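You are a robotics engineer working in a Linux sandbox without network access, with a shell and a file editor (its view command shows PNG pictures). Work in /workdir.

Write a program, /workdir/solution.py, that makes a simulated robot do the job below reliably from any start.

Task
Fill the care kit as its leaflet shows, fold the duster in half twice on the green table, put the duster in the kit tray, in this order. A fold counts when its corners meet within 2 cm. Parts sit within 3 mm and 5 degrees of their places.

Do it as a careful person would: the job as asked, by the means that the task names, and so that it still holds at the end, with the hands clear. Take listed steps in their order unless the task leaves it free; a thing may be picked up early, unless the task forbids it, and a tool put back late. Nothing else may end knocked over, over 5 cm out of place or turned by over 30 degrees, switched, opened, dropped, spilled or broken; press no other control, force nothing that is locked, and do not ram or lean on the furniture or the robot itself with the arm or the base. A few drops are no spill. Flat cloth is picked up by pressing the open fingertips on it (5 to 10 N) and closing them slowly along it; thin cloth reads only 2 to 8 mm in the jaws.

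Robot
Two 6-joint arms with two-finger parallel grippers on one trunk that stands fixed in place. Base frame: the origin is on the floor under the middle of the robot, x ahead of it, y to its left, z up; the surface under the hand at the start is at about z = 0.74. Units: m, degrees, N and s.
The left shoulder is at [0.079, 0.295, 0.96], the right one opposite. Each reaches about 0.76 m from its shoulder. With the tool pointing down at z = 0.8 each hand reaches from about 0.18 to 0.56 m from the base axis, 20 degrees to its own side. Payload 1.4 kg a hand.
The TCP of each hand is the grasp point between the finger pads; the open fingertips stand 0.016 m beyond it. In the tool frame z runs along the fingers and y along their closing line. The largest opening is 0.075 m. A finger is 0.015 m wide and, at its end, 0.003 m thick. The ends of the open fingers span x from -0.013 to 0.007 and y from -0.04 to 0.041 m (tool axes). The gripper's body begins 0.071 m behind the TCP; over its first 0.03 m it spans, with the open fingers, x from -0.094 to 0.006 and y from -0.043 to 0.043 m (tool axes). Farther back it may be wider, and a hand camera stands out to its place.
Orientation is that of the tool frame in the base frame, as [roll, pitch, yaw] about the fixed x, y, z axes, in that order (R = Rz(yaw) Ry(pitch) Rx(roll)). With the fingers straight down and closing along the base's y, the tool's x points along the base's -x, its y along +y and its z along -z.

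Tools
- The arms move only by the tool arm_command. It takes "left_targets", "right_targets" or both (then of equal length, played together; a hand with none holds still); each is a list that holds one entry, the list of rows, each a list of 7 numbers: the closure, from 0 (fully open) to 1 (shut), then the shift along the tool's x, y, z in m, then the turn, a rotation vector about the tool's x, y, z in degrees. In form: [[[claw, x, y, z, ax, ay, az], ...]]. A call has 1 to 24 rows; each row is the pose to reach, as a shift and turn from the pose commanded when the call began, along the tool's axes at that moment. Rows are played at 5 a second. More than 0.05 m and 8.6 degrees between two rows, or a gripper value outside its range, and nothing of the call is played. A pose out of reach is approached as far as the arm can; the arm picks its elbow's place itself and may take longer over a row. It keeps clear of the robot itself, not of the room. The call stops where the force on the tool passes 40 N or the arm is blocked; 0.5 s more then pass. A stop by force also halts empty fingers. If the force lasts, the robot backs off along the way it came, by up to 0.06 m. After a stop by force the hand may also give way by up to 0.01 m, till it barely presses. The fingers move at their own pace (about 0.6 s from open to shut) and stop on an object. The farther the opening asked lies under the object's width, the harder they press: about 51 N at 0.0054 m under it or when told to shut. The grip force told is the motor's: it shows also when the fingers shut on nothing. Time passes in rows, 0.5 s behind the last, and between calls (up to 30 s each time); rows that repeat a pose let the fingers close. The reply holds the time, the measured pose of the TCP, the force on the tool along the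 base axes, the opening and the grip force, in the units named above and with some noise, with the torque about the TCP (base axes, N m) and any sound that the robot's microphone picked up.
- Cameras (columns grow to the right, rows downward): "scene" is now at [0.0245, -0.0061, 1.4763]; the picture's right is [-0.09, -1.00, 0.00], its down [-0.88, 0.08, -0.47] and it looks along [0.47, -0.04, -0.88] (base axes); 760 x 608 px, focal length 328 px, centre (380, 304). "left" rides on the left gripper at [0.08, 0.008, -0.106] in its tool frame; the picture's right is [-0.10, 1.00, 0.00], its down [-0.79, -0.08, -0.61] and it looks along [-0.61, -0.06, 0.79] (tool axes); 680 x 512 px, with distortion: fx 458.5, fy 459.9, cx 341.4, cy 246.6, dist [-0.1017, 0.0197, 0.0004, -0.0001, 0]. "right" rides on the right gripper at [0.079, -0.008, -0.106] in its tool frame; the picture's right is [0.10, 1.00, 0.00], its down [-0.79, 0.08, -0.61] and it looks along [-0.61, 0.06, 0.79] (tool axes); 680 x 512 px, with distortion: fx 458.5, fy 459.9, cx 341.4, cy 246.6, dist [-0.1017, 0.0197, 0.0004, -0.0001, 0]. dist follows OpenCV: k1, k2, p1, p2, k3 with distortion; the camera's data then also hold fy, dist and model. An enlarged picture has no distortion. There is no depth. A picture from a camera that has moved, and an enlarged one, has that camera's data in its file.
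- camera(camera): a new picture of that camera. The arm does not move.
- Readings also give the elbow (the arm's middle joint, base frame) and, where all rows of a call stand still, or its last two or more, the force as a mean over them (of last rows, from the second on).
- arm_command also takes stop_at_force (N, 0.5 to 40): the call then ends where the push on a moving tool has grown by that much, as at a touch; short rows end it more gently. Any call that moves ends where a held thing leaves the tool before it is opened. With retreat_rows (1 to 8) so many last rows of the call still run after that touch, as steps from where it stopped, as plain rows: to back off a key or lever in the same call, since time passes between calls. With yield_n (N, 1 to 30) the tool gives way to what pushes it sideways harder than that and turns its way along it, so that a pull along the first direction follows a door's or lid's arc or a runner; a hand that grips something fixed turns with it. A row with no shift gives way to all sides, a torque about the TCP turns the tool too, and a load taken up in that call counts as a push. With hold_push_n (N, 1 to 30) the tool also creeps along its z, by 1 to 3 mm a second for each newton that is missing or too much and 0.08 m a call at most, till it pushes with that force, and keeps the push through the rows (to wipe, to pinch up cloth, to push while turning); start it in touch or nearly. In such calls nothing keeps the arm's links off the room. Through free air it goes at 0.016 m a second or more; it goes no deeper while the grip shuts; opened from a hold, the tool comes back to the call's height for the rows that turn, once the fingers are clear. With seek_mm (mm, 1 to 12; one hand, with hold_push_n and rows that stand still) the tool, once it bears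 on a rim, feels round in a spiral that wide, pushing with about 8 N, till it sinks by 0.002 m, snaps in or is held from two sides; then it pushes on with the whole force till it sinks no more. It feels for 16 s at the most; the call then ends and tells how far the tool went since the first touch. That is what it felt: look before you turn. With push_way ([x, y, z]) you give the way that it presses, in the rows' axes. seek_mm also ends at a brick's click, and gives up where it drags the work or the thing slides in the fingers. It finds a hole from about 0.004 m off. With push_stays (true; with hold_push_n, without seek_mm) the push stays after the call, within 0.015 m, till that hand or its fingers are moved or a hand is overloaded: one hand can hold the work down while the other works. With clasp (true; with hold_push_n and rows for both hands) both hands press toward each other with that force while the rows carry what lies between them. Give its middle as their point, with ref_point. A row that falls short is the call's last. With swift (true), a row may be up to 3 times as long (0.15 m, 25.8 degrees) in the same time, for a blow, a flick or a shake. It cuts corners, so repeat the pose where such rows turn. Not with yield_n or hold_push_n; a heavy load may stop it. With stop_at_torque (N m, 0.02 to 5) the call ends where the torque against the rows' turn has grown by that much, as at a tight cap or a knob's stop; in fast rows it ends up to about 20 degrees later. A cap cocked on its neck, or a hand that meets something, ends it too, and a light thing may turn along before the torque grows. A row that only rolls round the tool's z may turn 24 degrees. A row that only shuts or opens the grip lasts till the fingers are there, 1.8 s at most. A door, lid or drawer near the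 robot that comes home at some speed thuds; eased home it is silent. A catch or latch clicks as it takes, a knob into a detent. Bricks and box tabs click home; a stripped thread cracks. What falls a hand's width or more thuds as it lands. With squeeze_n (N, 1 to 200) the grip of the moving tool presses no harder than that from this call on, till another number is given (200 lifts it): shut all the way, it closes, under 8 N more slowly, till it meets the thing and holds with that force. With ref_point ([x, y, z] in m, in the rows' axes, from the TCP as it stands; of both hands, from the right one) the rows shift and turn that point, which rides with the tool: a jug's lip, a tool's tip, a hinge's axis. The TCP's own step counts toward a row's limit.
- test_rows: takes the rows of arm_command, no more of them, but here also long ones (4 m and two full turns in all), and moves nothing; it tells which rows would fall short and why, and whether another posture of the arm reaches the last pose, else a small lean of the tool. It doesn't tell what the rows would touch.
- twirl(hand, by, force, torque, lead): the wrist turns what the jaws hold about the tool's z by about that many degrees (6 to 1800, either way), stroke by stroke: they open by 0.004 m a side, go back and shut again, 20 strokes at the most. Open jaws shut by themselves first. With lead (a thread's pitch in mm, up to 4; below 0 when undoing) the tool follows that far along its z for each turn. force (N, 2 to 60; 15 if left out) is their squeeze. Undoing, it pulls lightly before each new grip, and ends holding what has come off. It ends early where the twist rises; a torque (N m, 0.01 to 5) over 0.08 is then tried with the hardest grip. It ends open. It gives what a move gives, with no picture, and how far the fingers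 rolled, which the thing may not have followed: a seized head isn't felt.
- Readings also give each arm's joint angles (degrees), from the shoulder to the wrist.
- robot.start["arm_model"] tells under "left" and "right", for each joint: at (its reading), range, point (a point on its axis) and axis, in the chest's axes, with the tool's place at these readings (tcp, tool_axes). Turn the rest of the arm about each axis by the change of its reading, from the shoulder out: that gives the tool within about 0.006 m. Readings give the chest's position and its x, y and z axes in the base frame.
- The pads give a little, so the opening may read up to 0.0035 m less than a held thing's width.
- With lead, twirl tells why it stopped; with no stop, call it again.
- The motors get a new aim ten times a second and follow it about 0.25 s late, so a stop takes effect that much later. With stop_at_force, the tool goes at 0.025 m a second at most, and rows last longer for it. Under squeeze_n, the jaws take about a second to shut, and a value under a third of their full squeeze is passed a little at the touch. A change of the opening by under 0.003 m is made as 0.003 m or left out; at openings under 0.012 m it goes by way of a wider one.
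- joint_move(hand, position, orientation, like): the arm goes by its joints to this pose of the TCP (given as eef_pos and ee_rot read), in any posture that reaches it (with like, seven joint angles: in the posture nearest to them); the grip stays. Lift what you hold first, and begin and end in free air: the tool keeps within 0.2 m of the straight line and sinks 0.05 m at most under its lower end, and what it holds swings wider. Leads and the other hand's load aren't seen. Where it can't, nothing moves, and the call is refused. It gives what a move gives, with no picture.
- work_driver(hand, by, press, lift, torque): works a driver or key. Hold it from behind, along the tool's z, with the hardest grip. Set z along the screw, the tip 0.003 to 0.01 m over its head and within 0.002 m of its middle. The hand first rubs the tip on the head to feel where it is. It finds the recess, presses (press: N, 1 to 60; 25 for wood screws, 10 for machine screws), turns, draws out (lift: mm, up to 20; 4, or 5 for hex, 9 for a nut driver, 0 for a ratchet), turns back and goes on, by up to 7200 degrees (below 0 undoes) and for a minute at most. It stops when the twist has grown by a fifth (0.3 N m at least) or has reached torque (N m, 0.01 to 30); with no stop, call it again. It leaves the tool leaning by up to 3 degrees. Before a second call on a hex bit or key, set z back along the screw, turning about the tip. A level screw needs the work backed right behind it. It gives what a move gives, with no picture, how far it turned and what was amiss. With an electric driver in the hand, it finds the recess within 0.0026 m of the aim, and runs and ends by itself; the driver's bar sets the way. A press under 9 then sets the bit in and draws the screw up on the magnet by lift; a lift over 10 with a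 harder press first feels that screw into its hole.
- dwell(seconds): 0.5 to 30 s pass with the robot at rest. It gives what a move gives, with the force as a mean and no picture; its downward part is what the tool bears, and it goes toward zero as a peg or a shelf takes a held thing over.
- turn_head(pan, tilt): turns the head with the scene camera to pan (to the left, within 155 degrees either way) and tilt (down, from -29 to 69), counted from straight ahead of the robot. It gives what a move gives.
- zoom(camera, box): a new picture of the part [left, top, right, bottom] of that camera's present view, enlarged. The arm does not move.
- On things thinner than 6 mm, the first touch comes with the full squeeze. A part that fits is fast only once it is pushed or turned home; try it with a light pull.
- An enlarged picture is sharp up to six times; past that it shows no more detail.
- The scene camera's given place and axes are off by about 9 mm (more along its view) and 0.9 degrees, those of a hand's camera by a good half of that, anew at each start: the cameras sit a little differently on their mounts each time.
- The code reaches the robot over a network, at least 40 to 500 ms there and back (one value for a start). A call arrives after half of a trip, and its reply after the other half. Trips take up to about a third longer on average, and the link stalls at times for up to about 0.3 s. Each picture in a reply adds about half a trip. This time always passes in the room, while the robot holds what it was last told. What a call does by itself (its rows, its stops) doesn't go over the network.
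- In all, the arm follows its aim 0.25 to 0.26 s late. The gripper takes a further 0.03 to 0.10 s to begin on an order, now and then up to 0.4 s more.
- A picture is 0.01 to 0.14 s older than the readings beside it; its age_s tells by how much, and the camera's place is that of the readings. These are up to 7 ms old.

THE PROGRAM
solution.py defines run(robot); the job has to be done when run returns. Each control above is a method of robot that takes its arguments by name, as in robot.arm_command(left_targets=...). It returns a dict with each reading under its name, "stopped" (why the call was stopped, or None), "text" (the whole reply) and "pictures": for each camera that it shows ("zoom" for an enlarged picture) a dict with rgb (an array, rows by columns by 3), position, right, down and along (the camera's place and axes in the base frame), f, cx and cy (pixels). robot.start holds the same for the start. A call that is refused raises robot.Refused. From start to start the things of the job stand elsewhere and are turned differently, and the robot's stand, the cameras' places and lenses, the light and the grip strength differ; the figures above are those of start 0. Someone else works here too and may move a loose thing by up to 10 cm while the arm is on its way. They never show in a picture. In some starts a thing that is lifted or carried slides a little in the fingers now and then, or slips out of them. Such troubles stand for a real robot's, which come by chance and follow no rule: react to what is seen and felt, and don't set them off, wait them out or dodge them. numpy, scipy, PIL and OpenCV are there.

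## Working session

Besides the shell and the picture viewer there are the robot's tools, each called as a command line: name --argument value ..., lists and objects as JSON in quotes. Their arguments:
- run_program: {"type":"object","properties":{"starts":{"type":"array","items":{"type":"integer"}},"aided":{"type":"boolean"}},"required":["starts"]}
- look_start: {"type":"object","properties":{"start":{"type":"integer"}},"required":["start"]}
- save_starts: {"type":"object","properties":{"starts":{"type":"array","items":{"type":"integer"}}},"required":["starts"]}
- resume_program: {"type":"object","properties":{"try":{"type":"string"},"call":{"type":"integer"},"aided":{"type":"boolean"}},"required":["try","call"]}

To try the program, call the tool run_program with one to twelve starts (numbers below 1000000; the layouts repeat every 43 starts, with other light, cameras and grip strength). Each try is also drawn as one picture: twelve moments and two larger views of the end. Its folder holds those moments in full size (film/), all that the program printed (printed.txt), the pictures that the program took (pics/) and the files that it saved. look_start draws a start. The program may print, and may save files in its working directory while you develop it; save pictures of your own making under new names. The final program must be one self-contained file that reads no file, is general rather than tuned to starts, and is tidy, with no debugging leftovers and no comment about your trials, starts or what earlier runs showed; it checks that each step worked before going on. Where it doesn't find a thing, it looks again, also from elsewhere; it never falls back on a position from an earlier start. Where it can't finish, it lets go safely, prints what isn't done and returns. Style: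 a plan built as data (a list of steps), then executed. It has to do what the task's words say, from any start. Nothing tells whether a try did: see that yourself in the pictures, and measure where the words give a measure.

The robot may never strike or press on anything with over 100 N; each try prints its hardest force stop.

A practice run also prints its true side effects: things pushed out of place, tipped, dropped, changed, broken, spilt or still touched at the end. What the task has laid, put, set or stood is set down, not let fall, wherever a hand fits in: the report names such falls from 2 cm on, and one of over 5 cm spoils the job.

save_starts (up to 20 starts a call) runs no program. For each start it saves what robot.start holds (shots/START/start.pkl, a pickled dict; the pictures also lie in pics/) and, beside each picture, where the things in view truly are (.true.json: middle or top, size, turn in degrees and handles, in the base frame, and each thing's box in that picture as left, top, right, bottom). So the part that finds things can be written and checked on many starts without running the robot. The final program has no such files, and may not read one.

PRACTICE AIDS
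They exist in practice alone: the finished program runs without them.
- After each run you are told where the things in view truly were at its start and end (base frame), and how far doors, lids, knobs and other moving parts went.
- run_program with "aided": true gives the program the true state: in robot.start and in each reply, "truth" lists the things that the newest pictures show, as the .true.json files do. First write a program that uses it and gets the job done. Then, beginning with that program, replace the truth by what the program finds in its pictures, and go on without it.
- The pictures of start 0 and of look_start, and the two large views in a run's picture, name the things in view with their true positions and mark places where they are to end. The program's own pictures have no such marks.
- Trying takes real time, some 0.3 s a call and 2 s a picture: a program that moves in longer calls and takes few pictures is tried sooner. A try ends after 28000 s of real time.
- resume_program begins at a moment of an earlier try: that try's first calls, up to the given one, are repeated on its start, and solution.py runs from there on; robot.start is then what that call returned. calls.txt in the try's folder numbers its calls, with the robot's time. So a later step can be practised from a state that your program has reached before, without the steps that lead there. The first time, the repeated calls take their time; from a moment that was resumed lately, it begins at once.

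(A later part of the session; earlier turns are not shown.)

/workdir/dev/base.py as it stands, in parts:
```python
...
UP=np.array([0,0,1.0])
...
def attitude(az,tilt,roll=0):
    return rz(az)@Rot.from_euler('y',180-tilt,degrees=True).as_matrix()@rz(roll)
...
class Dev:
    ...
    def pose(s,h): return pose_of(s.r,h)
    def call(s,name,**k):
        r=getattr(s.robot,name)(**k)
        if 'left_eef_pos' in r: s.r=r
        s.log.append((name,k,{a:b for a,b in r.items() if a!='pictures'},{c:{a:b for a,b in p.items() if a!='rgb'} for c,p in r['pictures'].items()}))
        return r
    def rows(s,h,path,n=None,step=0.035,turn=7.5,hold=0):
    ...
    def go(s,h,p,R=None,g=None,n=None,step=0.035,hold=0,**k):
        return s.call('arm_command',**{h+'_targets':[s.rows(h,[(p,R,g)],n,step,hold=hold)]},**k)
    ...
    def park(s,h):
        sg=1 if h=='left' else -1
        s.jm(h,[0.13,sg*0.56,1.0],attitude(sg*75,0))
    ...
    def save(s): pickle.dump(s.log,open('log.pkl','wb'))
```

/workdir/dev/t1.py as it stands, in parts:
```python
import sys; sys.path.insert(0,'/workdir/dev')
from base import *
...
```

run_program --starts '[0]' --aided true

```text
start 0: the program ran to its end; ended at 23 s after 27 calls; force stops 0; side effects: none; picture: runs/007_start0/film.png
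truly, at the start (base frame, m): polish tin middle [0.356, 0.335, 0.755], turned 120.0 degrees; oil bottle middle [0.445, 0.283, 0.779], turned 68.0 degrees; buffing brush middle [0.637, 0.288, 0.759], turned 42.0 degrees; filler stick middle [0.701, 0.227, 0.765], turned -64.0 degrees; filler stick middle [0.264, 0.264, 0.765], turned -78.0 degrees; duster middle [0.423, 0.032, 0.74], its own corners [[0.253, 0.196, 0.741], [0.262, -0.128, 0.741], [0.585, -0.125, 0.741], [0.576, 0.198, 0.741]], 100% lying open; green table top [0.535, -0.02, 0.74], turned -90.0 degrees; kit tray top [0.389, -0.286, 0.745], turned -90.0 degrees; kit tray middle [0.43, -0.286, 0.753], turned -90.0 degrees
truly, at the end (base frame, m): polish tin middle [0.356, 0.335, 0.755], turned 120.0 degrees; oil bottle middle [0.445, 0.283, 0.779], turned 68.0 degrees; buffing brush middle [0.637, 0.288, 0.759], turned 42.0 degrees; filler stick middle [0.701, 0.227, 0.765], turned -64.0 degrees; filler stick middle [0.264, 0.264, 0.765], turned -78.0 degrees; duster middle [0.423, 0.032, 0.74], its own corners [[0.253, 0.196, 0.741], [0.262, -0.128, 0.741], [0.585, -0.125, 0.741], [0.576, 0.198, 0.741]], 100% lying open; green table top [0.535, -0.02, 0.74], turned -90.0 degrees; kit tray top [0.389, -0.286, 0.745], turned -90.0 degrees; kit tray middle [0.43, -0.286, 0.753], turned -90.0 degrees
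err [-0.3 -3.1 -1.3] [-0.3937  0.101  -0.3691] None dict_keys([]) 5.4 2.137576103210449
err2 [ 0.5 -0.5  0. ] [ 0.  -0.1 -0. ] [-2.0, 0.9, -0.3] [1.9, 27.4, 0.0, 87.8, 54.6, 90.4, 1.9]
0.8592045307159424
err [-0.2  5.   2.8] [0.2712 0.3009 0.5261] None dict_keys([]) 7.4 1.16572904586792
err2 [-0.4  0.6 -0.9] [ 0.2715 -0.2002  0.0273] [1.0, -0.1, 0.0] [1.8, 35.4, 0.0, 91.6, 27.8, 90.4, 1.7]
1.0015902519226074
err [-1.6  0.9  1.3] [-0.1064  0.0831 -0.4422] None dict_keys([]) 9.4 1.2889652252197266
err2 [-0.5 -0.1 -0.9] [-0.2131  0.1658 -0.2842] [-3.7, -0.5, 1.5] [11.0, 45.3, 0.0, 84.4, 25.5, 90.7, 1.1]
0.8186841011047363
err [ 3.  -2.8  0.7] [ 0.0936 -0.5234  0.5853] None dict_keys([]) 11.8 1.3125624656677246
err2 [ 1.2  0.4 -0.5] [ 0.0893 -0.0156  0.2423] [1.8, -0.8, -0.7] [-8.8, 44.9, 0.0, 85.1, 25.1, 90.3, 0.9]
0.780148983001709
err [-0.4 -1.4 -1.4] [-0.0236  0.2167 -0.6502] None dict_keys([]) 14.3 1.3322982788085938
err2 [ 0.7 -0.4  0.7] [-0.125   0.0433 -0.0499] [-2.8, 0.3, -1.0] [-1.1, 41.9, 0.0, 91.2, 20.6, 75.2, -27.5]
0.8183989524841309
err [-0.6  0.1 -1.1] [0.4995 0.1026 0.5996] None dict_keys([]) 17.1 1.3147644996643066
err2 [-1.1  0.5  1.1] [-0.1  0.  -0. ] [-2.6, -0.8, -0.7] [2.2, 30.0, 0.0, 98.9, 51.1, 90.1, 2.2]
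0.807837963104248
t: 17.8
left_eef_pos: [0.1295, 0.5608, 0.9995]
left_ee_rot: [179.9, 0.2, -104.8]
left_ft_force: [1.2, 0.1, -0.4]
left_moment: [0.01, 0.0, 0.02]
left_gripper_width: 0.075
left_grasp_force: 0.0
left_joint angles: [-75.0, 9.0, 0.0, 90.3, 80.4, 90.1, 0.2]
left_elbow: [0.076, 0.359, 1.2209]
right_eef_pos: [0.3959, -0.2855, 0.8411]
right_ee_rot: [-179.9, 0.0, 180.0]
right_ft_force: [-2.6, -0.8, -0.7]
right_moment: [0.04, 0.0, 0.06]
right_gripper_width: 0.075
right_grasp_force: 0.0
right_joint angles: [2.2, 30.0, 0.0, 98.9, 51.1, 90.1, 2.2]
right_elbow: [0.2119, -0.294, 1.189]
right joints allow a turn about the tool's z of: [120.0, -120.0]
chest position: [-0.0001, 0.0001, 0.9599]
chest axes: [[1.0, 0.0, 0.0], [0.0, 1.0, 0.0], [0.0, 0.0, 1.0]]
head pan, tilt: [-10.0, 52.0]
```

```bash
cd /workdir; ls runs/007_start0 runs/007_start0/pics | grep -v json | tr '\n' ' '; cat > dev/mont.py <<'E'
import sys,cv2,numpy as np,glob,os
def montage(files,cols,out,w=500,flip=True):
    ims=[]
    for f in files:
        im=cv2.imread(f) if isinstance(f,str) else f
        if isinstance(f,str) and flip and ('left' in f or 'right' in f): im=im[::-1,::-1].copy()
        h=int(w*0.78); s=min(w/im.shape[1],h/im.shape[0])
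        im=cv2.resize(im,None,fx=s,fy=s,interpolation=cv2.INTER_AREA)
        c=np.zeros((h,w,3),np.uint8); c[:im.shape[0],:im.shape[1]]=im[:h,:w]
        if isinstance(f,str): cv2.putText(c,os.path.basename(f)[:-4],(3,14),0,0.5,(0,0,255),1)
        ims.append(c)
    while len(ims)%cols: ims.append(ims[0]*0)
    cv2.imwrite(out,np.vstack([np.hstack(ims[i:i+cols]) for i in range(0,len(ims),cols)]))
if __name__=='__main__':
    montage(sys.argv[3:],int(sys.argv[1]),'/workdir/pics/m.png',int(sys.argv[2]))
E
python3 dev/mont.py 3 520 $(ls runs/007_start0/pics/*.png | tail -9)
```

```text
runs/007_start0: calls.txt film film.png log.pkl pics printed.txt solution.py  runs/007_start0/pics: 000_left.png 000_right.png 000_scene.png 003_scene.png 006_right.png 010_right.png 013_right.png 016_right.png 020_right.png 023_right.png 025_zoom.png 028_zoom.png 030_zoom.png 
```

View /workdir/pics/m.png

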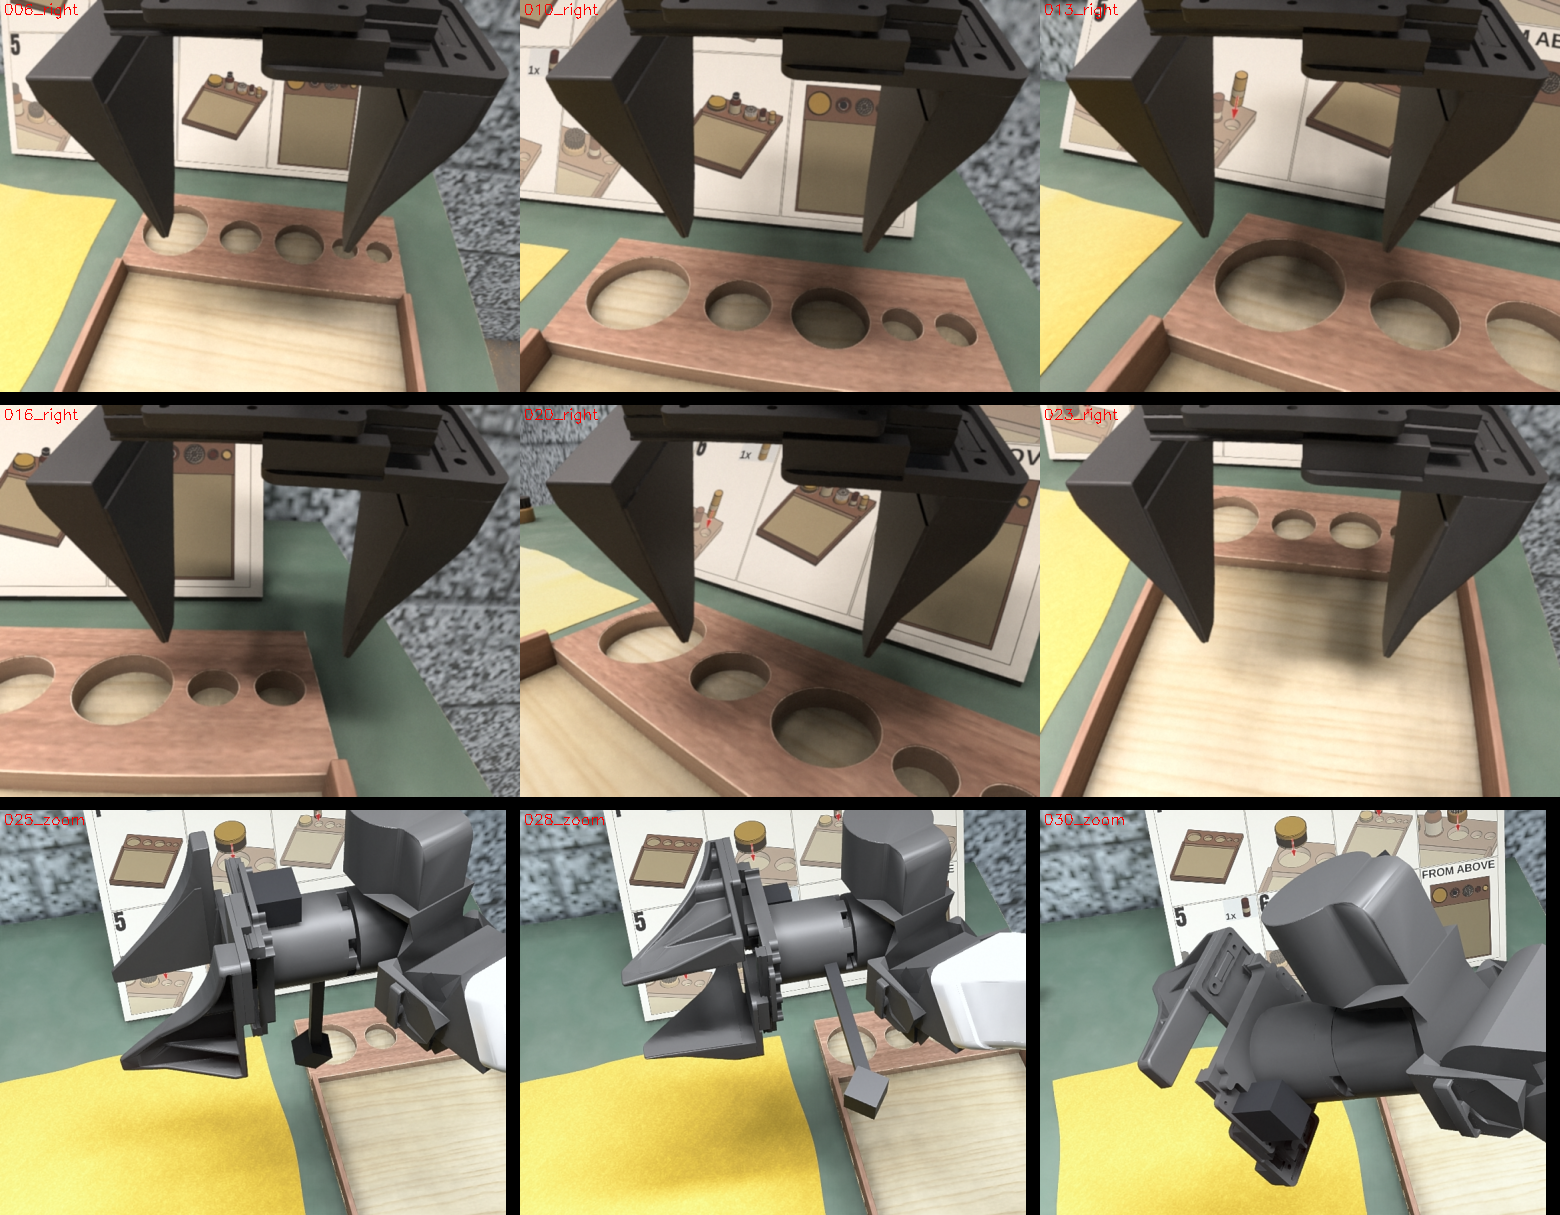

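```bash
cd /workdir; cat >> dev/base.py <<'E'
    def zoomat(s,X,w):
        if not hasattr(s,'sc'): s.sc=s.call('camera',camera='scene')['pictures']['scene']
        p=s.sc; v=np.array(X)-p['position']; z=v@p['along']
        u,v=p['cx']+p['f']*(v@p['right'])/z, p['cy']+p['f']*(v@p['down'])/z
        w=w*p['f']/z
        return s.call('zoom',camera='scene',box=[int(u-w),int(v-w*.8),int(u+w),int(v+w*.8)])
    def cloth(s,X=None,w=0.25,tag=''):
        r=s.zoomat(X if X is not None else s.cc,w)
        for t in r['truth']:
            if t['name']=='duster':
                C=np.array(t['own_corners']); s.cc=C.mean(0)
                print(tag,'cloth',C.tolist(),t['top_z'],t['lies_open'],{k:v for k,v in t.items() if k not in('name','centre','corners','own_corners','top_z','lies_open','box')}); return C
    def both(s,pl,pr,n=None,step=0.03,hold=0,**k):
        L=s.rows('left',pl,n,step,hold=hold); R=s.rows('right',pr,n,step,hold=hold)
        while len(L)<len(R): L.append(L[-1])
        while len(R)<len(L): R.append(R[-1])
        return s.call('arm_command',left_targets=[L],right_targets=[R],**k)
    def show(s,h,tag=''):
        r=s.r; print(tag,h,r['t'],r[h+'_eef_pos'],r[h+'_ee_rot'],'F',r[h+'_ft_force'],'w',r[h+'_gripper_width'],r[h+'_grasp_force'],r['stopped'])
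E
cat > dev/e2.py <<'E'
def run(robot):
    d=Dev(robot)
    T={t['name']:t for t in robot.start['truth']}
    C=np.array(T['duster']['own_corners']); d.cc=C.mean(0)
    d.call('turn_head',pan=0,tilt=58)
    NL,NR,FR,FL=C
    ey=(NL-NR)/np.linalg.norm(NL-NR); ex=(FL-NL)/np.linalg.norm(FL-NL)
    az=np.degrees(np.arctan2(ex[1],ex[0]))
    R=attitude(az,20); op=0.04; g=1-op/0.075
    P={'left':FL-ex*0.015-ey*0.03,'right':FR-ex*0.015+ey*0.03}
    Q={'left':NL+ex*0.015-ey*0.03,'right':NR+ex*0.015+ey*0.03}
    d.go('right',[0.35,-0.2,0.93],attitude(0,0))
    for h in P:
        p=P[h]+[0,0,0.04]
        d.go(h,p+[0,0,0.06],R,g); d.go(h,p,R,g); d.go(h,p,R,g); d.show(h,'above')
        d.call('camera',camera=h)
        d.go(h,P[h]+[0,0,0.021],R,g); d.show(h,'near')
        way=(d.pose(h)[1].T@-UP).tolist()
        r=d.call('arm_command',**{h+'_targets':[[[g,0,0,0,0,0,0]]*8]},hold_push_n=7,push_way=way); d.show(h,'pressed'); 
        if h=='left': print(r['text'])
        d.call('camera',camera=h)
        r=d.call('arm_command',**{h+'_targets':[[[g+(1-g)*i/10,0,0,0,0,0,0] for i in range(1,11)]+[[1,0,0,0,0,0,0]]*2]},hold_push_n=7,push_way=way); d.grip[h]=1; d.show(h,'closed')
        d.call('camera',camera=h)
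        d.go(h,d.pose(h)[0]+[0,0,0.02],R,n=3); d.show(h,'lifted')
        d.call('camera',camera=h)
    d.cloth(tag='pinched')
    def arc(h,fs):
        out=[]
        for f in fs:
            p=P[h]+(Q[h]-P[h])*(1-np.cos(np.pi*f))/2+UP*(0.028+0.09*np.sin(np.pi*f))
            out.append((p,attitude(az,20*(1-f)),1))
        return out
    d.both(arc('left',np.linspace(0.05,.5,10)),arc('right',np.linspace(0.05,.5,10)),n=1); d.cloth(tag='mid')
    d.both(arc('left',np.linspace(0.55,1,10)),arc('right',np.linspace(0.55,1,10)),n=1); d.cloth(tag='end')
    for h in P: d.show(h); d.call('camera',camera=h)
    d.both([(Q['left']+UP*0.022,None,1)],[(Q['right']+UP*0.022,None,1)],n=2)
    d.both([(d.pose('left')[0],None,0.6)],[(d.pose('right')[0],None,0.6)],n=4)
    d.both([(d.pose('left')[0]+UP*0.1,None,0.6)],[(d.pose('right')[0]+UP*0.1,None,0.6)],n=8)
    for h in P: d.park(h)
    d.cloth(tag='folded')
    d.save()
E
cat dev/base.py dev/e2.py > solution.py
```

```text
(no output)
```

run_program --starts '[0]' --aided true

```text
start 0: the program ran to its end; ended at 42 s after 38 calls; force stops 0; side effects: none; picture: runs/008_start0/film.png
truly, at the start (base frame, m): polish tin middle [0.356, 0.335, 0.755], turned 120.0 degrees; oil bottle middle [0.445, 0.283, 0.779], turned 68.0 degrees; buffing brush middle [0.637, 0.288, 0.759], turned 42.0 degrees; filler stick middle [0.701, 0.227, 0.765], turned -64.0 degrees; filler stick middle [0.264, 0.264, 0.765], turned -78.0 degrees; duster middle [0.423, 0.032, 0.74], its own corners [[0.253, 0.196, 0.741], [0.262, -0.128, 0.741], [0.585, -0.125, 0.741], [0.576, 0.198, 0.741]], 100% lying open; green table top [0.535, -0.02, 0.74], turned -90.0 degrees; kit tray top [0.389, -0.286, 0.745], turned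 -90.0 degrees; kit tray middle [0.43, -0.286, 0.753], turned -90.0 degrees
truly, at the end (base frame, m): polish tin middle [0.356, 0.335, 0.755], turned 120.0 degrees; oil bottle middle [0.445, 0.283, 0.779], turned 68.0 degrees; buffing brush middle [0.637, 0.288, 0.759], turned 42.0 degrees; filler stick middle [0.701, 0.227, 0.765], turned -64.0 degrees; filler stick middle [0.264, 0.264, 0.765], turned -78.0 degrees; duster middle [0.438, 0.032, 0.74], its own corners [[0.268, 0.196, 0.741], [0.276, -0.128, 0.741], [0.597, -0.126, 0.741], [0.59, 0.195, 0.741]], 100% lying open; green table top [0.535, -0.02, 0.74], turned -90.0 degrees; kit tray top [0.389, -0.286, 0.745], turned -90.0 degrees
.1666, 0.7805] [-179.9, 20.2, -179.8] F [-3.1, 1.1, 0.8] w 0.04 0.0 None
near left 7.7 [0.5593, 0.1682, 0.7641] [179.8, 19.6, -179.7] F [-0.5, -0.1, 1.5] w 0.04 0.0 None
pressed left 9.8 [0.5601, 0.1686, 0.7568] [179.8, 19.7, -179.6] F [-5.0, 0.5, 8.8] w 0.04 0.1 None
t: 9.8
left_eef_pos: [0.5601, 0.1686, 0.7568]
left_ee_rot: [179.8, 19.7, -179.6]
left_ft_force: [-5.0, 0.5, 8.8]
left_mean force: [-3.0, 0.93, 6.7]
left_moment: [-0.1, 0.06, -0.05]
left_gripper_width: 0.04
left_grasp_force: 0.1
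left_joint angles: [15.2, 59.1, 0.0, 67.4, 34.5, 95.4, 14.7]
left_elbow: [0.298, 0.2351, 1.0959]
right_eef_pos: [0.3496, -0.2005, 0.9287]
right_ee_rot: [-179.8, -0.1, 179.9]
right_ft_force: [0.5, -0.2, 0.2]
right_mean force: [-0.1, 0.26, 0.15]
right_moment: [-0.01, 0.0, -0.02]
right_gripper_width: 0.075
right_grasp_force: 0.1
right_joint angles: [16.7, 17.6, 0.0, 95.9, 66.6, 90.2, 16.8]
right_elbow: [0.156, -0.271, 1.212]
left joints allow a turn about the tool's z of: [130.0, -100.0]
chest position: [-0.0003, 0.0001, 0.9599]
chest axes: [[1.0, 0.0, 0.0002], [0.0, 1.0, 0.0], [-0.0002, 0.0, 1.0]]
head pan, tilt: [-0.1, 58.1]
closed left 13.9 [0.5641, 0.1651, 0.7558] [-179.2, 20.6, -179.3] F [1.0, -1.5, 10.8] w 0.0 39.8 None
lifted left 15.1 [0.5594, 0.1659, 0.7656] [179.3, 19.0, -179.8] F [-3.7, 1.1, -0.5] w 0.0 39.0 None
above right 19.1 [0.5729, -0.0942, 0.788] [179.7, 20.8, -179.8] F [-5.5, -3.1, -0.3] w 0.0403 0.1 None
near right 20.0 [0.5681, -0.0947, 0.7642] [-179.9, 19.9, -179.5] F [3.7, 0.8, 3.7] w 0.0403 0.0 None
pressed right 22.1 [0.5677, -0.095, 0.7625] [-179.8, 19.9, -179.5] F [2.9, 0.4, 8.0] w 0.04 0.0 None
closed right 26.0 [0.571, -0.0919, 0.7618] [179.3, 20.5, -179.9] F [-2.2, 0.0, 9.1] w 0.0 39.0 None
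lifted right 27.2 [0.5681, -0.0935, 0.7763] [-179.6, 19.6, -179.6] F [-5.2, -3.0, 0.6] w 0.0 39.0 None
pinched cloth [[0.268, 0.196, 0.741], [0.276, -0.128, 0.741], [0.597, -0.126, 0.741], [0.59, 0.195, 0.741]] 0.744 1.0 {}
mid cloth [[0.268, 0.196, 0.741], [0.276, -0.128, 0.741], [0.597, -0.126, 0.741], [0.59, 0.195, 0.741]] 0.744 1.0 {}
end cloth [[0.268, 0.196, 0.741], [0.276, -0.128, 0.741], [0.597, -0.126, 0.741], [0.59, 0.195, 0.741]] 0.744 1.0 {}
 left 32.7 [0.271, 0.1603, 0.7698] [-179.7, 0.4, -179.7] F [-2.7, 2.1, 1.2] w 0.0 39.5 None
 right 32.7 [0.2758, -0.0974, 0.7716] [179.8, 0.7, -179.3] F [-0.4, -0.1, 2.0] w 0.0 39.3 None
folded cloth [[0.268, 0.196, 0.741], [0.276, -0.128, 0.741], [0.597, -0.126, 0.741], [0.59, 0.195, 0.741]] 0.744 1.0 {}
```

```bash
cd /workdir; python3 dev/mont.py 4 400 $(ls runs/008_start0/pics/*.png | tail -n +4 | grep -v scene | head -12)
```

```text
(no output)
```

View /workdir/pics/m.png

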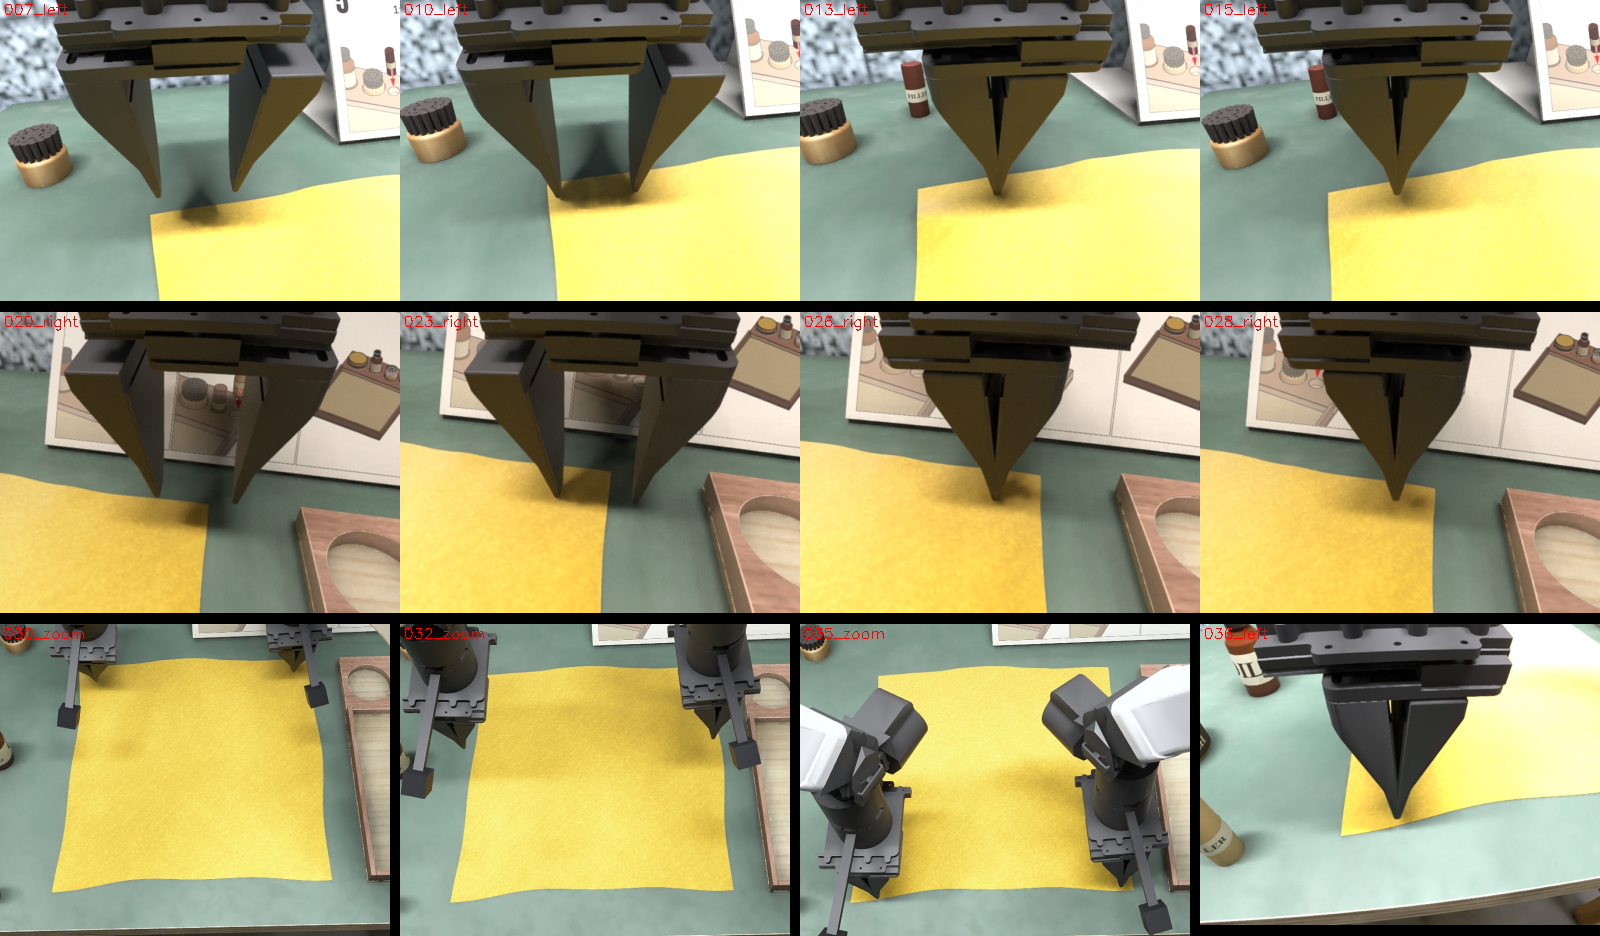

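```bash
cd /workdir; cat >> dev/base.py <<'E'
    def pinch(s,h,P,R,op,force=7,n=10,pics=False,sq=None,keep=True):
        g=1-op/0.075; P=np.array([P[0],P[1],0.74])
        s.go(h,P+[0,0,0.05],R,g); s.go(h,P+[0,0,0.03],R,g); s.go(h,P+[0,0,0.024],R,g); s.show(h,' near')
        way=(s.pose(h)[1].T@-UP).tolist()
        s.call('arm_command',**{h+'_targets':[[[g,0,0,0,0,0,0]]*8]},hold_push_n=force,push_way=way); s.show(h,' pressed')
        if pics: s.call('camera',camera=h)
        k=dict(hold_push_n=force,push_way=way) if keep else {}
        if sq: k['squeeze_n']=sq
        s.call('arm_command',**{h+'_targets':[[[g+(1-g)*i/n,0,0,0,0,0,0] for i in range(1,n+1)]+[[1,0,0,0,0,0,0]]*2]},**k); s.grip[h]=1; s.show(h,' closed')
        if pics: s.call('camera',camera=h)
E
cat > dev/e3.py <<'E'
def run(robot):
    d=Dev(robot)
    T={t['name']:t for t in robot.start['truth']}
    C=np.array(T['duster']['own_corners']); d.cc=C.mean(0)
    d.call('turn_head',pan=0,tilt=58); d.park('right')
    h='left'
    for op,tilt,force,n,inset in [(0.075,0,7,20,(0.08,0.1)),(0.05,0,7,15,(0.08,0.1)),(0.035,0,7,10,(0.08,0.1)),(0.075,20,7,20,(0.08,0.1)),(0.06,0,7,20,(0.02,0.045)),(0.05,30,7,15,(0.02,0.045))]:
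        print('TRY',op,tilt,force,n,inset)
        C=d.cloth(tag=' before'); NL,NR,FR,FL=C
        ey=(NL-NR)/np.linalg.norm(NL-NR); ex=(FL-NL)/np.linalg.norm(FL-NL)
        R=attitude(np.degrees(np.arctan2(ex[1],ex[0])),tilt)
        P=NL+ex*inset[0]-ey*inset[1] if tilt==0 else FL-ex*inset[0]-ey*inset[1]
        d.pinch(h,P,R,op,force,n,pics=True)
        p=d.pose(h)[0]
        d.go(h,p+UP*0.05,R,n=5); d.show(h,' lifted'); d.call('camera',camera=h)
        d.cloth(tag=' lifted')
        d.go(h,p+UP*0.005,R,n=5); d.go(h,d.pose(h)[0],R,0.3,n=4); d.go(h,p+UP*0.1,R,n=5)
    d.save()
E
cat dev/base.py dev/e3.py > solution.py
```

```text
(no output)
```

run_program --starts '[0]' --aided true

```text
start 0: the program ran to its end; ended at 113 s after 87 calls; force stops 0; side effects: none; picture: runs/009_start0/film.png
truly, at the start (base frame, m): polish tin middle [0.356, 0.335, 0.755], turned 120.0 degrees; oil bottle middle [0.445, 0.283, 0.779], turned 68.0 degrees; buffing brush middle [0.637, 0.288, 0.759], turned 42.0 degrees; filler stick middle [0.701, 0.227, 0.765], turned -64.0 degrees; filler stick middle [0.264, 0.264, 0.765], turned -78.0 degrees; duster middle [0.423, 0.032, 0.74], its own corners [[0.253, 0.196, 0.741], [0.262, -0.128, 0.741], [0.585, -0.125, 0.741], [0.576, 0.198, 0.741]], 100% lying open; green table top [0.535, -0.02, 0.74], turned -90.0 degrees; kit tray top [0.389, -0.286, 0.745], turned -90.0 degrees; kit tray middle [0.43, -0.286, 0.753], turned -90.0 degrees
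truly, at the end (base frame, m): polish tin middle [0.356, 0.335, 0.755], turned 120.0 degrees; oil bottle middle [0.445, 0.283, 0.779], turned 68.0 degrees; buffing brush middle [0.637, 0.288, 0.759], turned 42.0 degrees; filler stick middle [0.264, 0.264, 0.765], turned -78.0 degrees; duster middle [0.411, 0.071, 0.745], its own corners [[0.25, 0.167, 0.741], [0.237, -0.028, 0.741], [0.557, -0.069, 0.741], [0.506, 0.195, 0.741]], 73% lying open; green table top [0.535, -0.02, 0.74], turned -90.0 degrees; kit tray top [0.389, -0.286, 0.745], turned -90.0 degrees; care kit leaflet middle [0.737, -0.172, 0.873], turned -89.0 degrees
1.3] w 0.035 0.1 None
 pressed left 45.4 [0.3013, 0.066, 0.7583] [179.7, -0.3, -169.4] F [0.3, 2.4, 8.5] w 0.035 0.1 None
 closed left 53.5 [0.3014, 0.0643, 0.7587] [-179.6, -0.5, -169.2] F [2.6, -1.5, 7.8] w 0.0047 9.7 None
 lifted left 55.3 [0.3013, 0.0662, 0.8049] [179.5, 0.4, -169.5] F [2.2, -1.8, -1.8] w 0.0018 51.2 None
 lifted cloth [[0.227, 0.127, 0.741], [0.218, -0.041, 0.741], [0.534, -0.107, 0.741], [0.539, 0.21, 0.741]] 0.803 0.82 {}
TRY 0.075 20 7 20 (0.08, 0.1)
 before cloth [[0.228, 0.154, 0.741], [0.219, -0.041, 0.741], [0.534, -0.108, 0.741], [0.543, 0.211, 0.741]] 0.772 0.85 {}
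 near left 63.1 [0.4584, 0.0983, 0.7629] [179.6, 19.8, -170.0] F [-2.3, 1.3, 1.3] w 0.075 0.0 None
 pressed left 65.2 [0.4601, 0.0975, 0.7571] [179.9, 20.1, -169.9] F [-2.6, 1.5, 9.2] w 0.0747 0.0 None
 closed left 70.3 [0.4665, 0.0923, 0.7563] [-178.5, 21.3, -169.4] F [0.9, -2.3, 8.7] w 0.002 34.9 None
 lifted left 71.9 [0.4601, 0.0967, 0.7995] [178.5, 18.4, -170.4] F [0.4, -0.6, -1.2] w 0.002 35.2 None
 lifted cloth [[0.262, 0.175, 0.741], [0.24, -0.041, 0.741], [0.561, -0.057, 0.741], [0.503, 0.196, 0.741]] 0.811 0.67 {}
TRY 0.06 0 7 20 (0.02, 0.045)
 before cloth [[0.261, 0.175, 0.741], [0.24, -0.04, 0.741], [0.562, -0.066, 0.741], [0.51, 0.202, 0.741]] 0.781 0.71 {}
 near left 79.9 [0.2767, 0.1312, 0.7625] [-179.9, -0.2, -173.8] F [-1.0, 0.8, 1.4] w 0.0585 0.1 None
 pressed left 82.1 [0.2768, 0.1312, 0.7588] [-179.8, -0.3, -173.7] F [-0.6, 1.3, 9.3] w 0.0585 0.0 None
 closed left 88.3 [0.2772, 0.1239, 0.7579] [-178.0, -0.9, -173.2] F [0.9, -1.3, 9.2] w 0.002 29.1 None
 lifted left 89.9 [0.2774, 0.1274, 0.8031] [178.5, 1.0, -174.4] F [2.3, -0.4, -1.1] w 0.002 29.8 None
 lifted cloth [[0.259, 0.131, 0.754], [0.237, -0.028, 0.741], [0.557, -0.067, 0.741], [0.51, 0.202, 0.741]] 0.8 0.68 {}
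TRY 0.05 30 7 15 (0.02, 0.045)
 before cloth [[0.251, 0.16, 0.741], [0.237, -0.028, 0.741], [0.557, -0.067, 0.741], [0.51, 0.202, 0.741]] 0.782 0.7 {}
 near left 98.1 [0.4859, 0.1544, 0.7643] [179.8, 30.0, -171.1] F [-0.1, -0.3, 1.3] w 0.0495 0.0 None
 pressed left 100.3 [0.4924, 0.1515, 0.7549] [-179.2, 31.6, -170.6] F [-4.8, 1.3, 8.2] w 0.0495 0.0 None
 closed left 106.9 [0.4992, 0.1504, 0.7547] [-179.0, 33.3, -170.2] F [-1.2, 0.0, 9.4] w 0.002 50.8 None
 lifted left 108.6 [0.4892, 0.1543, 0.7935] [178.6, 26.8, -171.8] F [-0.2, 0.0, -2.2] w 0.002 50.9 None
 lifted cloth [[0.25, 0.167, 0.741], [0.237, -0.028, 0.741], [0.557, -0.068, 0.741], [0.497, 0.187, 0.788]] 0.804 0.72 {}
```

```bash
cd /workdir; head -14 runs/009_start0/printed.txt | cut -c1-150; python3 dev/mont.py 5 320 $(ls runs/009_start0/pics/*.png | tail -n +4 | grep -v scene | head -30)
```

```text
TRY 0.075 0 7 20 (0.08, 0.1)
 before cloth [[0.253, 0.196, 0.741], [0.262, -0.128, 0.741], [0.585, -0.125, 0.741], [0.576, 0.198, 0.741]] 0.743 1.0 {}
 near left 6.7 [0.3366, 0.0958, 0.7641] [180.0, 0.0, -179.6] F [-0.6, 0.1, 1.8] w 0.075 0.1 None
 pressed left 8.8 [0.3356, 0.0952, 0.7581] [-179.8, -0.4, -179.5] F [-2.4, 2.3, 9.1] w 0.0747 0.0 None
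 closed left 13.9 [0.3359, 0.09, 0.7572] [-178.4, -0.6, -178.8] F [-1.0, -0.2, 8.7] w 0.0018 40.8 None
 lifted left 15.5 [0.3348, 0.0936, 0.8014] [178.9, 0.5, -179.8] F [0.1, 0.7, -1.5] w 0.0018 40.6 None
 lifted cloth [[0.241, 0.164, 0.741], [0.235, -0.069, 0.741], [0.555, -0.114, 0.741], [0.56, 0.206, 0.741]] 0.804 0.91 {}
TRY 0.05 0 7 15 (0.08, 0.1)
 before cloth [[0.243, 0.184, 0.741], [0.235, -0.072, 0.741], [0.555, -0.114, 0.741], [0.564, 0.207, 0.741]] 0.776 0.94 {}
 near left 22.7 [0.3192, 0.09, 0.7628] [179.8, -0.5, -175.5] F [0.2, -0.8, 0.9] w 0.0495 0.0 None
 pressed left 24.9 [0.319, 0.0895, 0.7579] [-180.0, -0.8, -175.4] F [-1.2, 1.6, 9.2] w 0.0495 0.1 None
 closed left 34.1 [0.318, 0.0874, 0.7577] [-179.2, -0.9, -175.4] F [2.5, -1.4, 7.7] w 0.002 51.4 None
 lifted left 35.7 [0.3199, 0.0883, 0.8032] [179.3, 0.4, -176.0] F [0.0, 1.3, -1.9] w 0.002 51.0 None
 lifted cloth [[0.233, 0.124, 0.741], [0.222, -0.034, 0.741], [0.536, -0.107, 0.741], [0.543, 0.21, 0.741]] 0.822 0.82 {}
```

View /workdir/pics/m.png

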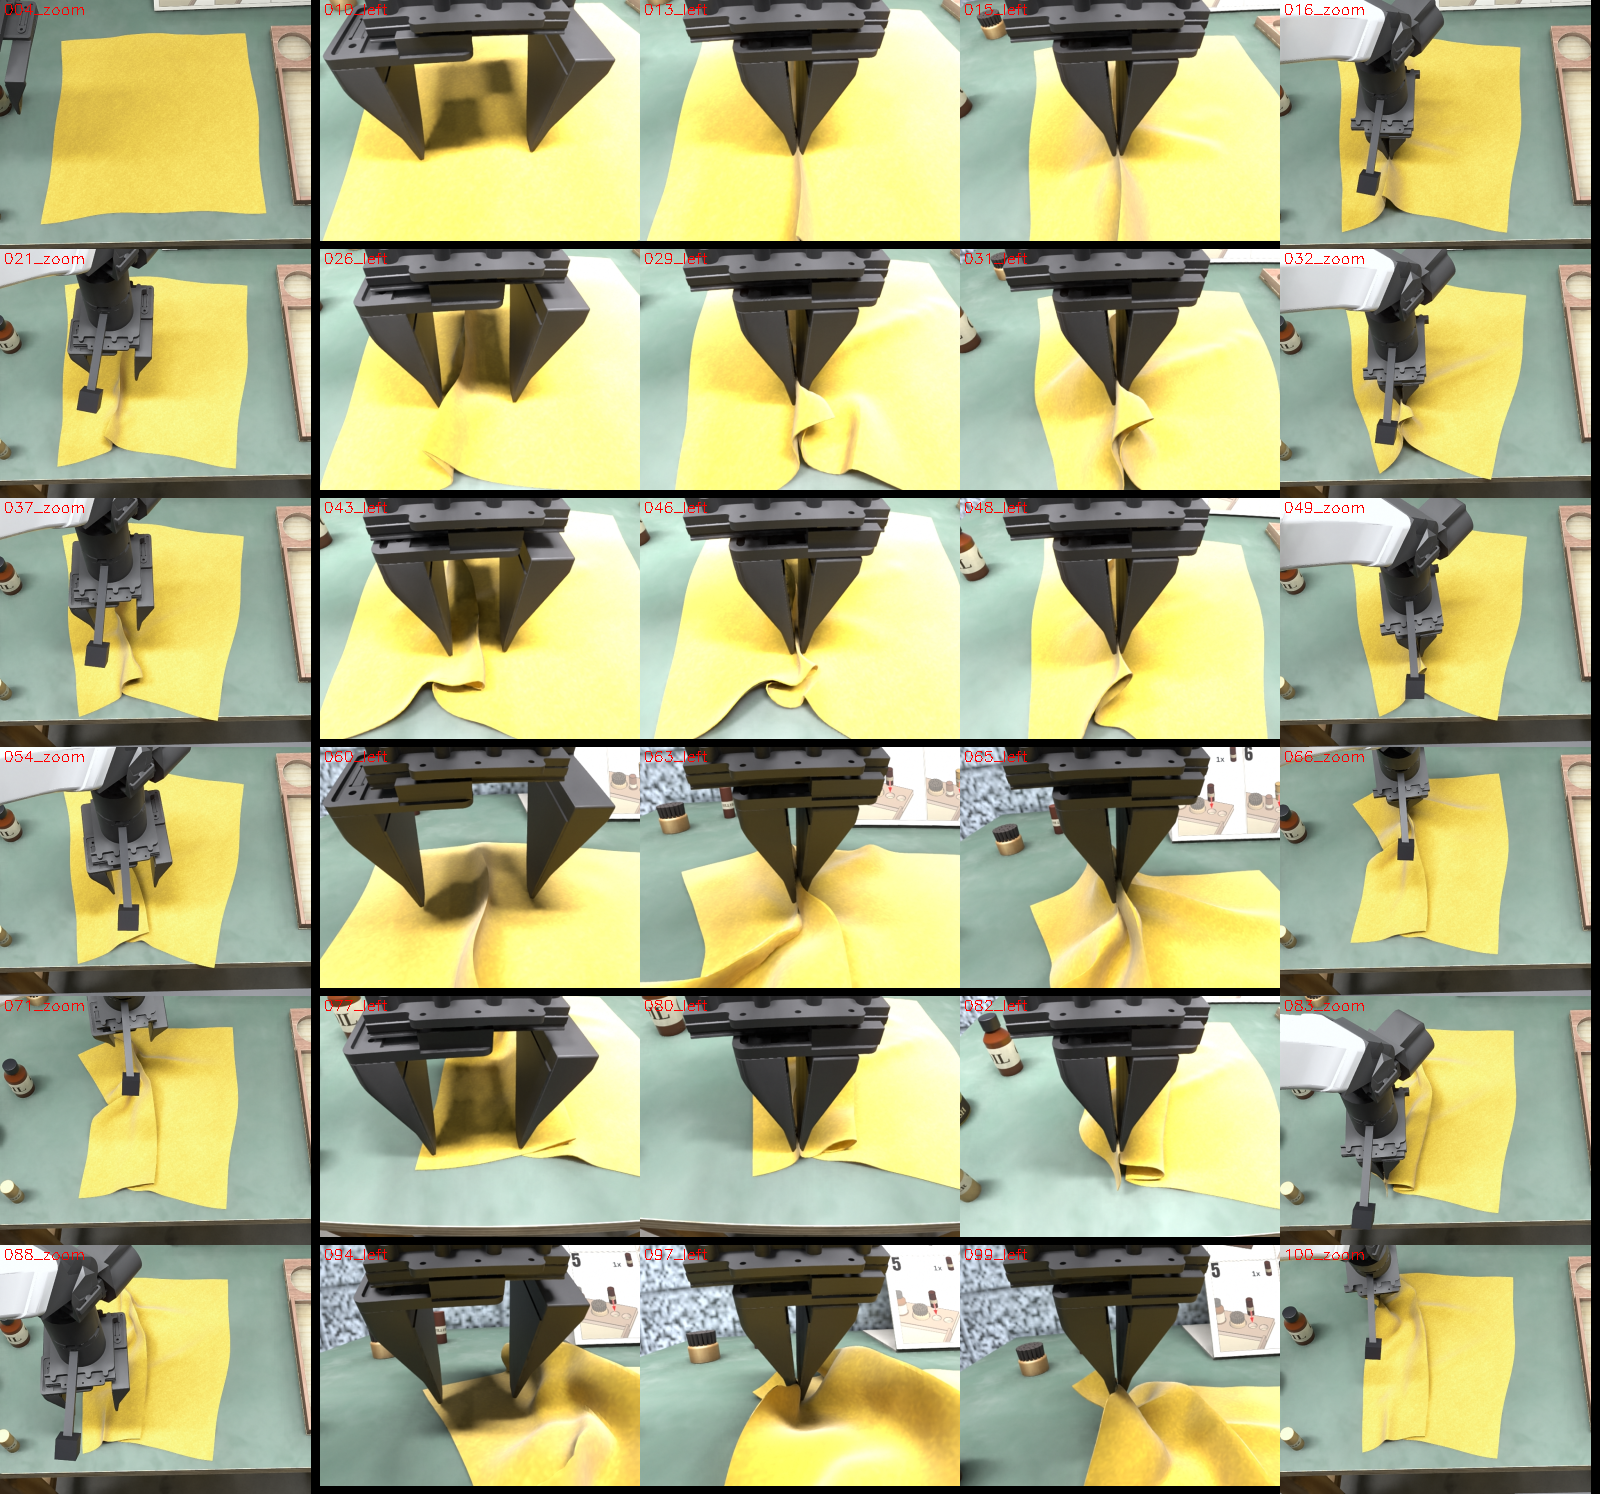

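```bash
cd /workdir; cat > dev/vis.py <<'E'
import cv2, json, numpy as np
from scipy.spatial.transform import Rotation as Rot
from scipy.optimize import least_squares
from scipy import ndimage as ndi
np.set_printoptions(precision=4,suppress=True,linewidth=170)
class Cam:
    def __init__(s,p):
        s.rgb=p.get('rgb'); s.pos=np.array(p['position'],float)
        s.R=Rot.from_matrix(np.array([p['right'],p['down'],p['along']],float).T).as_matrix()
        s.f=np.array([p['f'],p.get('fy',p['f'])]); s.c=np.array([p['cx'],p['cy']]); s.k=np.array(p.get('dist',np.zeros(5)),float)
    def moved(s,x,about=None):
        c=object.__new__(Cam); c.__dict__.update(s.__dict__); Q=Rot.from_rotvec(x[3:6]).as_matrix(); o=s.pos if about is None else about
        c.pos=o+Q@(s.pos-o)+x[:3]; c.R=Q@s.R; return c
    def project(s,X):
        v=(np.asarray(X)-s.pos)@s.R; n=v[...,:2]/np.maximum(v[...,2:],1e-3); r2=np.minimum((n*n).sum(-1,keepdims=True),2.0)
        return n*(1+s.k[0]*r2+s.k[1]*r2*r2)*s.f+s.c
    def ray(s,uv):
        d=(np.asarray(uv,float)-s.c)/s.f; n=d
        for _ in range(6):
            r2=(n*n).sum(-1,keepdims=True); n=d/(1+s.k[0]*r2+s.k[1]*r2*r2)
        return np.concatenate([n,np.ones_like(n[...,:1])],-1)@s.R.T
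    def onplane(s,uv,z):
        r=s.ray(uv); return s.pos+r*((z-s.pos[2])/r[...,2:])
def load(f):
    p=json.load(open(f[:-4]+'.json')); p['rgb']=cv2.imread(f)[:,:,::-1].copy(); return Cam(p)
def sample(img,uv):
    sh=uv.shape[:-1]; uv=uv.reshape(-1,2).astype(np.float32)
    out=np.stack([ndi.map_coordinates(img[...,i],[uv[:,1],uv[:,0]],order=1,mode='nearest') for i in range(img.shape[2])],-1)
    return out.reshape(*sh,-1)
def edges(cam,P,T,reach,img):
    uv=cam.project(P); t=cam.project(P+T*1e-4)-uv; t/=np.linalg.norm(t,axis=1,keepdims=True); n=np.stack([-t[:,1],t[:,0]],1)
    s=np.arange(-reach,reach+.01,.5)
    v=sample(img,uv[:,None]+n[:,None]*s[None,:,None]); g=np.linalg.norm(v[:,2:]-v[:,:-2],axis=-1); s=s[1:-1]
    k=np.clip(g.argmax(1),1,len(s)-2); i=np.arange(len(k)); a,b,c=g[i,k-1],g[i,k],g[i,k+1]
    off=s[k]+.25*(a-c)/np.minimum(a-2*b+c,-1e-6)
    H,W=img.shape[:2]
    ok=(b>=a)&(b>=c)&(b>3)&(uv[:,0]>3)&(uv[:,0]<W-3)&(uv[:,1]>3)&(uv[:,1]<H-3)
    return uv+n*off[:,None],n,ok
def line(a,b,n):
    a,b=np.array(a,float),np.array(b,float); f=(np.arange(n)[:,None]+.5)/n
    return a+(b-a)*f,np.tile((b-a)/np.linalg.norm(b-a),(n,1))
def circle(c,r,n,a0=0,a1=2*np.pi):
    a=a0+(np.arange(n)+.5)/n*(a1-a0); e=np.stack([np.cos(a),np.sin(a),0*a],1)
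    return np.array(c)+r*e,np.stack([-np.sin(a),np.cos(a),0*a],1)
def cat(L): return np.vstack([l[0] for l in L]),np.vstack([l[1] for l in L])
E
cat > dev/t2.py <<'E'
import sys; sys.path.insert(0,'/workdir/dev')
from vis import *
D='/workdir/runs/006_start0/pics/'
c=load(D+'005_scene.png')
tab=np.array([[.23,.425,.74],[.23,-.465,.74],[.84,-.465,.74],[.84,.425,.74]])
uv=np.array([[178,464],[603,456]]+[[0,0]]+[[247,262]],float)
z1=load(D+'007_zoom.png'); z2=load(D+'008_zoom.png'); z0=load(D+'006_zoom.png')
x=np.zeros(6)
P,T=cat([line(tab[0],tab[1],60),line(tab[1],tab[1]+(tab[2]-tab[1])*.95,50),line(tab[3],tab[3]+(tab[2]-tab[3])*.4,30),line(tab[3],tab[0],50)])
x=least_squares(lambda x:np.r_[(c.moved(x).project(tab[[0,1,3]])-uv[[0,1,3]]).ravel(),x*1],x).x
for reach in(4,3,2):
    obs=[]
    for k in (c,z0,z1,z2):
        img=cv2.GaussianBlur(k.rgb.astype(np.float32),(0,0),.8)
        e,n,ok=edges(k.moved(x),P,T,reach*(k.f[0]/c.f[0])**.7,img); obs.append((k,P[ok],e[ok],n[ok]))
    r=least_squares(lambda x:np.concatenate([((k.moved(x).project(p)-e)*n).sum(1) for k,p,e,n in obs]),x,loss='soft_l1',f_scale=.5); x=r.x
    print(x[:3]*1e3,np.degrees(x[3:]),np.median(np.abs(r.fun)))
k=z1.moved(x)
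for name,uv in dict(farL=(107,801-608),farR=(611,791-608),nearL=(137,954-608),nearR=(666,940-608),h1l=(132,875-608),h1r=(265,882-608),h1t=(192,823-608),h1b=(204,932-608),h2l=(287,872-608),h2r=(374,877-608),h3l=(395,868-608),h3r=(496,876-608),h4l=(507,867-608),h4r=(560,872-608),h5l=(572,866-608),h5r=(627,871-608)).items():
    print(name,[ (k.onplane(uv,z)-[.43,-.286,0])[:2] for z in(.757,.761)])
np.save('/workdir/dev/x0.npy',x)
E
python3 dev/t2.py
```

```text
[ 35.239  -77.0838 -12.3157] [4.5715 2.5569 0.1038] 0.5305495589975302
[ 34.8644 -76.8267 -13.7032] [4.6043 2.5021 0.0768] 0.48071079186435794
[ 34.5543 -77.4037 -14.6673] [4.6663 2.4668 0.0721] 0.3790359245309807
farL [array([0.145 , 0.1096]), array([0.1422, 0.1102])]
farR [array([ 0.1375, -0.1079]), array([ 0.1347, -0.1062])]
nearL [array([0.0659, 0.1058]), array([0.0635, 0.1064])]
nearR [array([ 0.0618, -0.1102]), array([ 0.0594, -0.1085])]
h1l [array([0.1053, 0.1032]), array([0.1028, 0.1038])]
h1r [array([0.0987, 0.0474]), array([0.0962, 0.0483])]
h1t [array([0.131, 0.074]), array([0.1283, 0.0747])]
h1b [array([0.0752, 0.0766]), array([0.0728, 0.0773])]
h2l [array([0.1033, 0.0373]), array([0.1007, 0.0382])]
h2r [array([0.0988, 0.0013]), array([0.0962, 0.0024])]
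h3l [array([ 0.1028, -0.0084]), array([ 0.1003, -0.0072])]
h3r [array([ 0.0965, -0.0494]), array([ 0.094 , -0.0479])]
h4l [array([ 0.1008, -0.055 ]), array([ 0.0982, -0.0535])]
h4r [array([ 0.0971, -0.0762]), array([ 0.0946, -0.0746])]
h5l [array([ 0.0998, -0.0818]), array([ 0.0973, -0.0802])]
h5r [array([ 0.0961, -0.1037]), array([ 0.0936, -0.102 ])]
```

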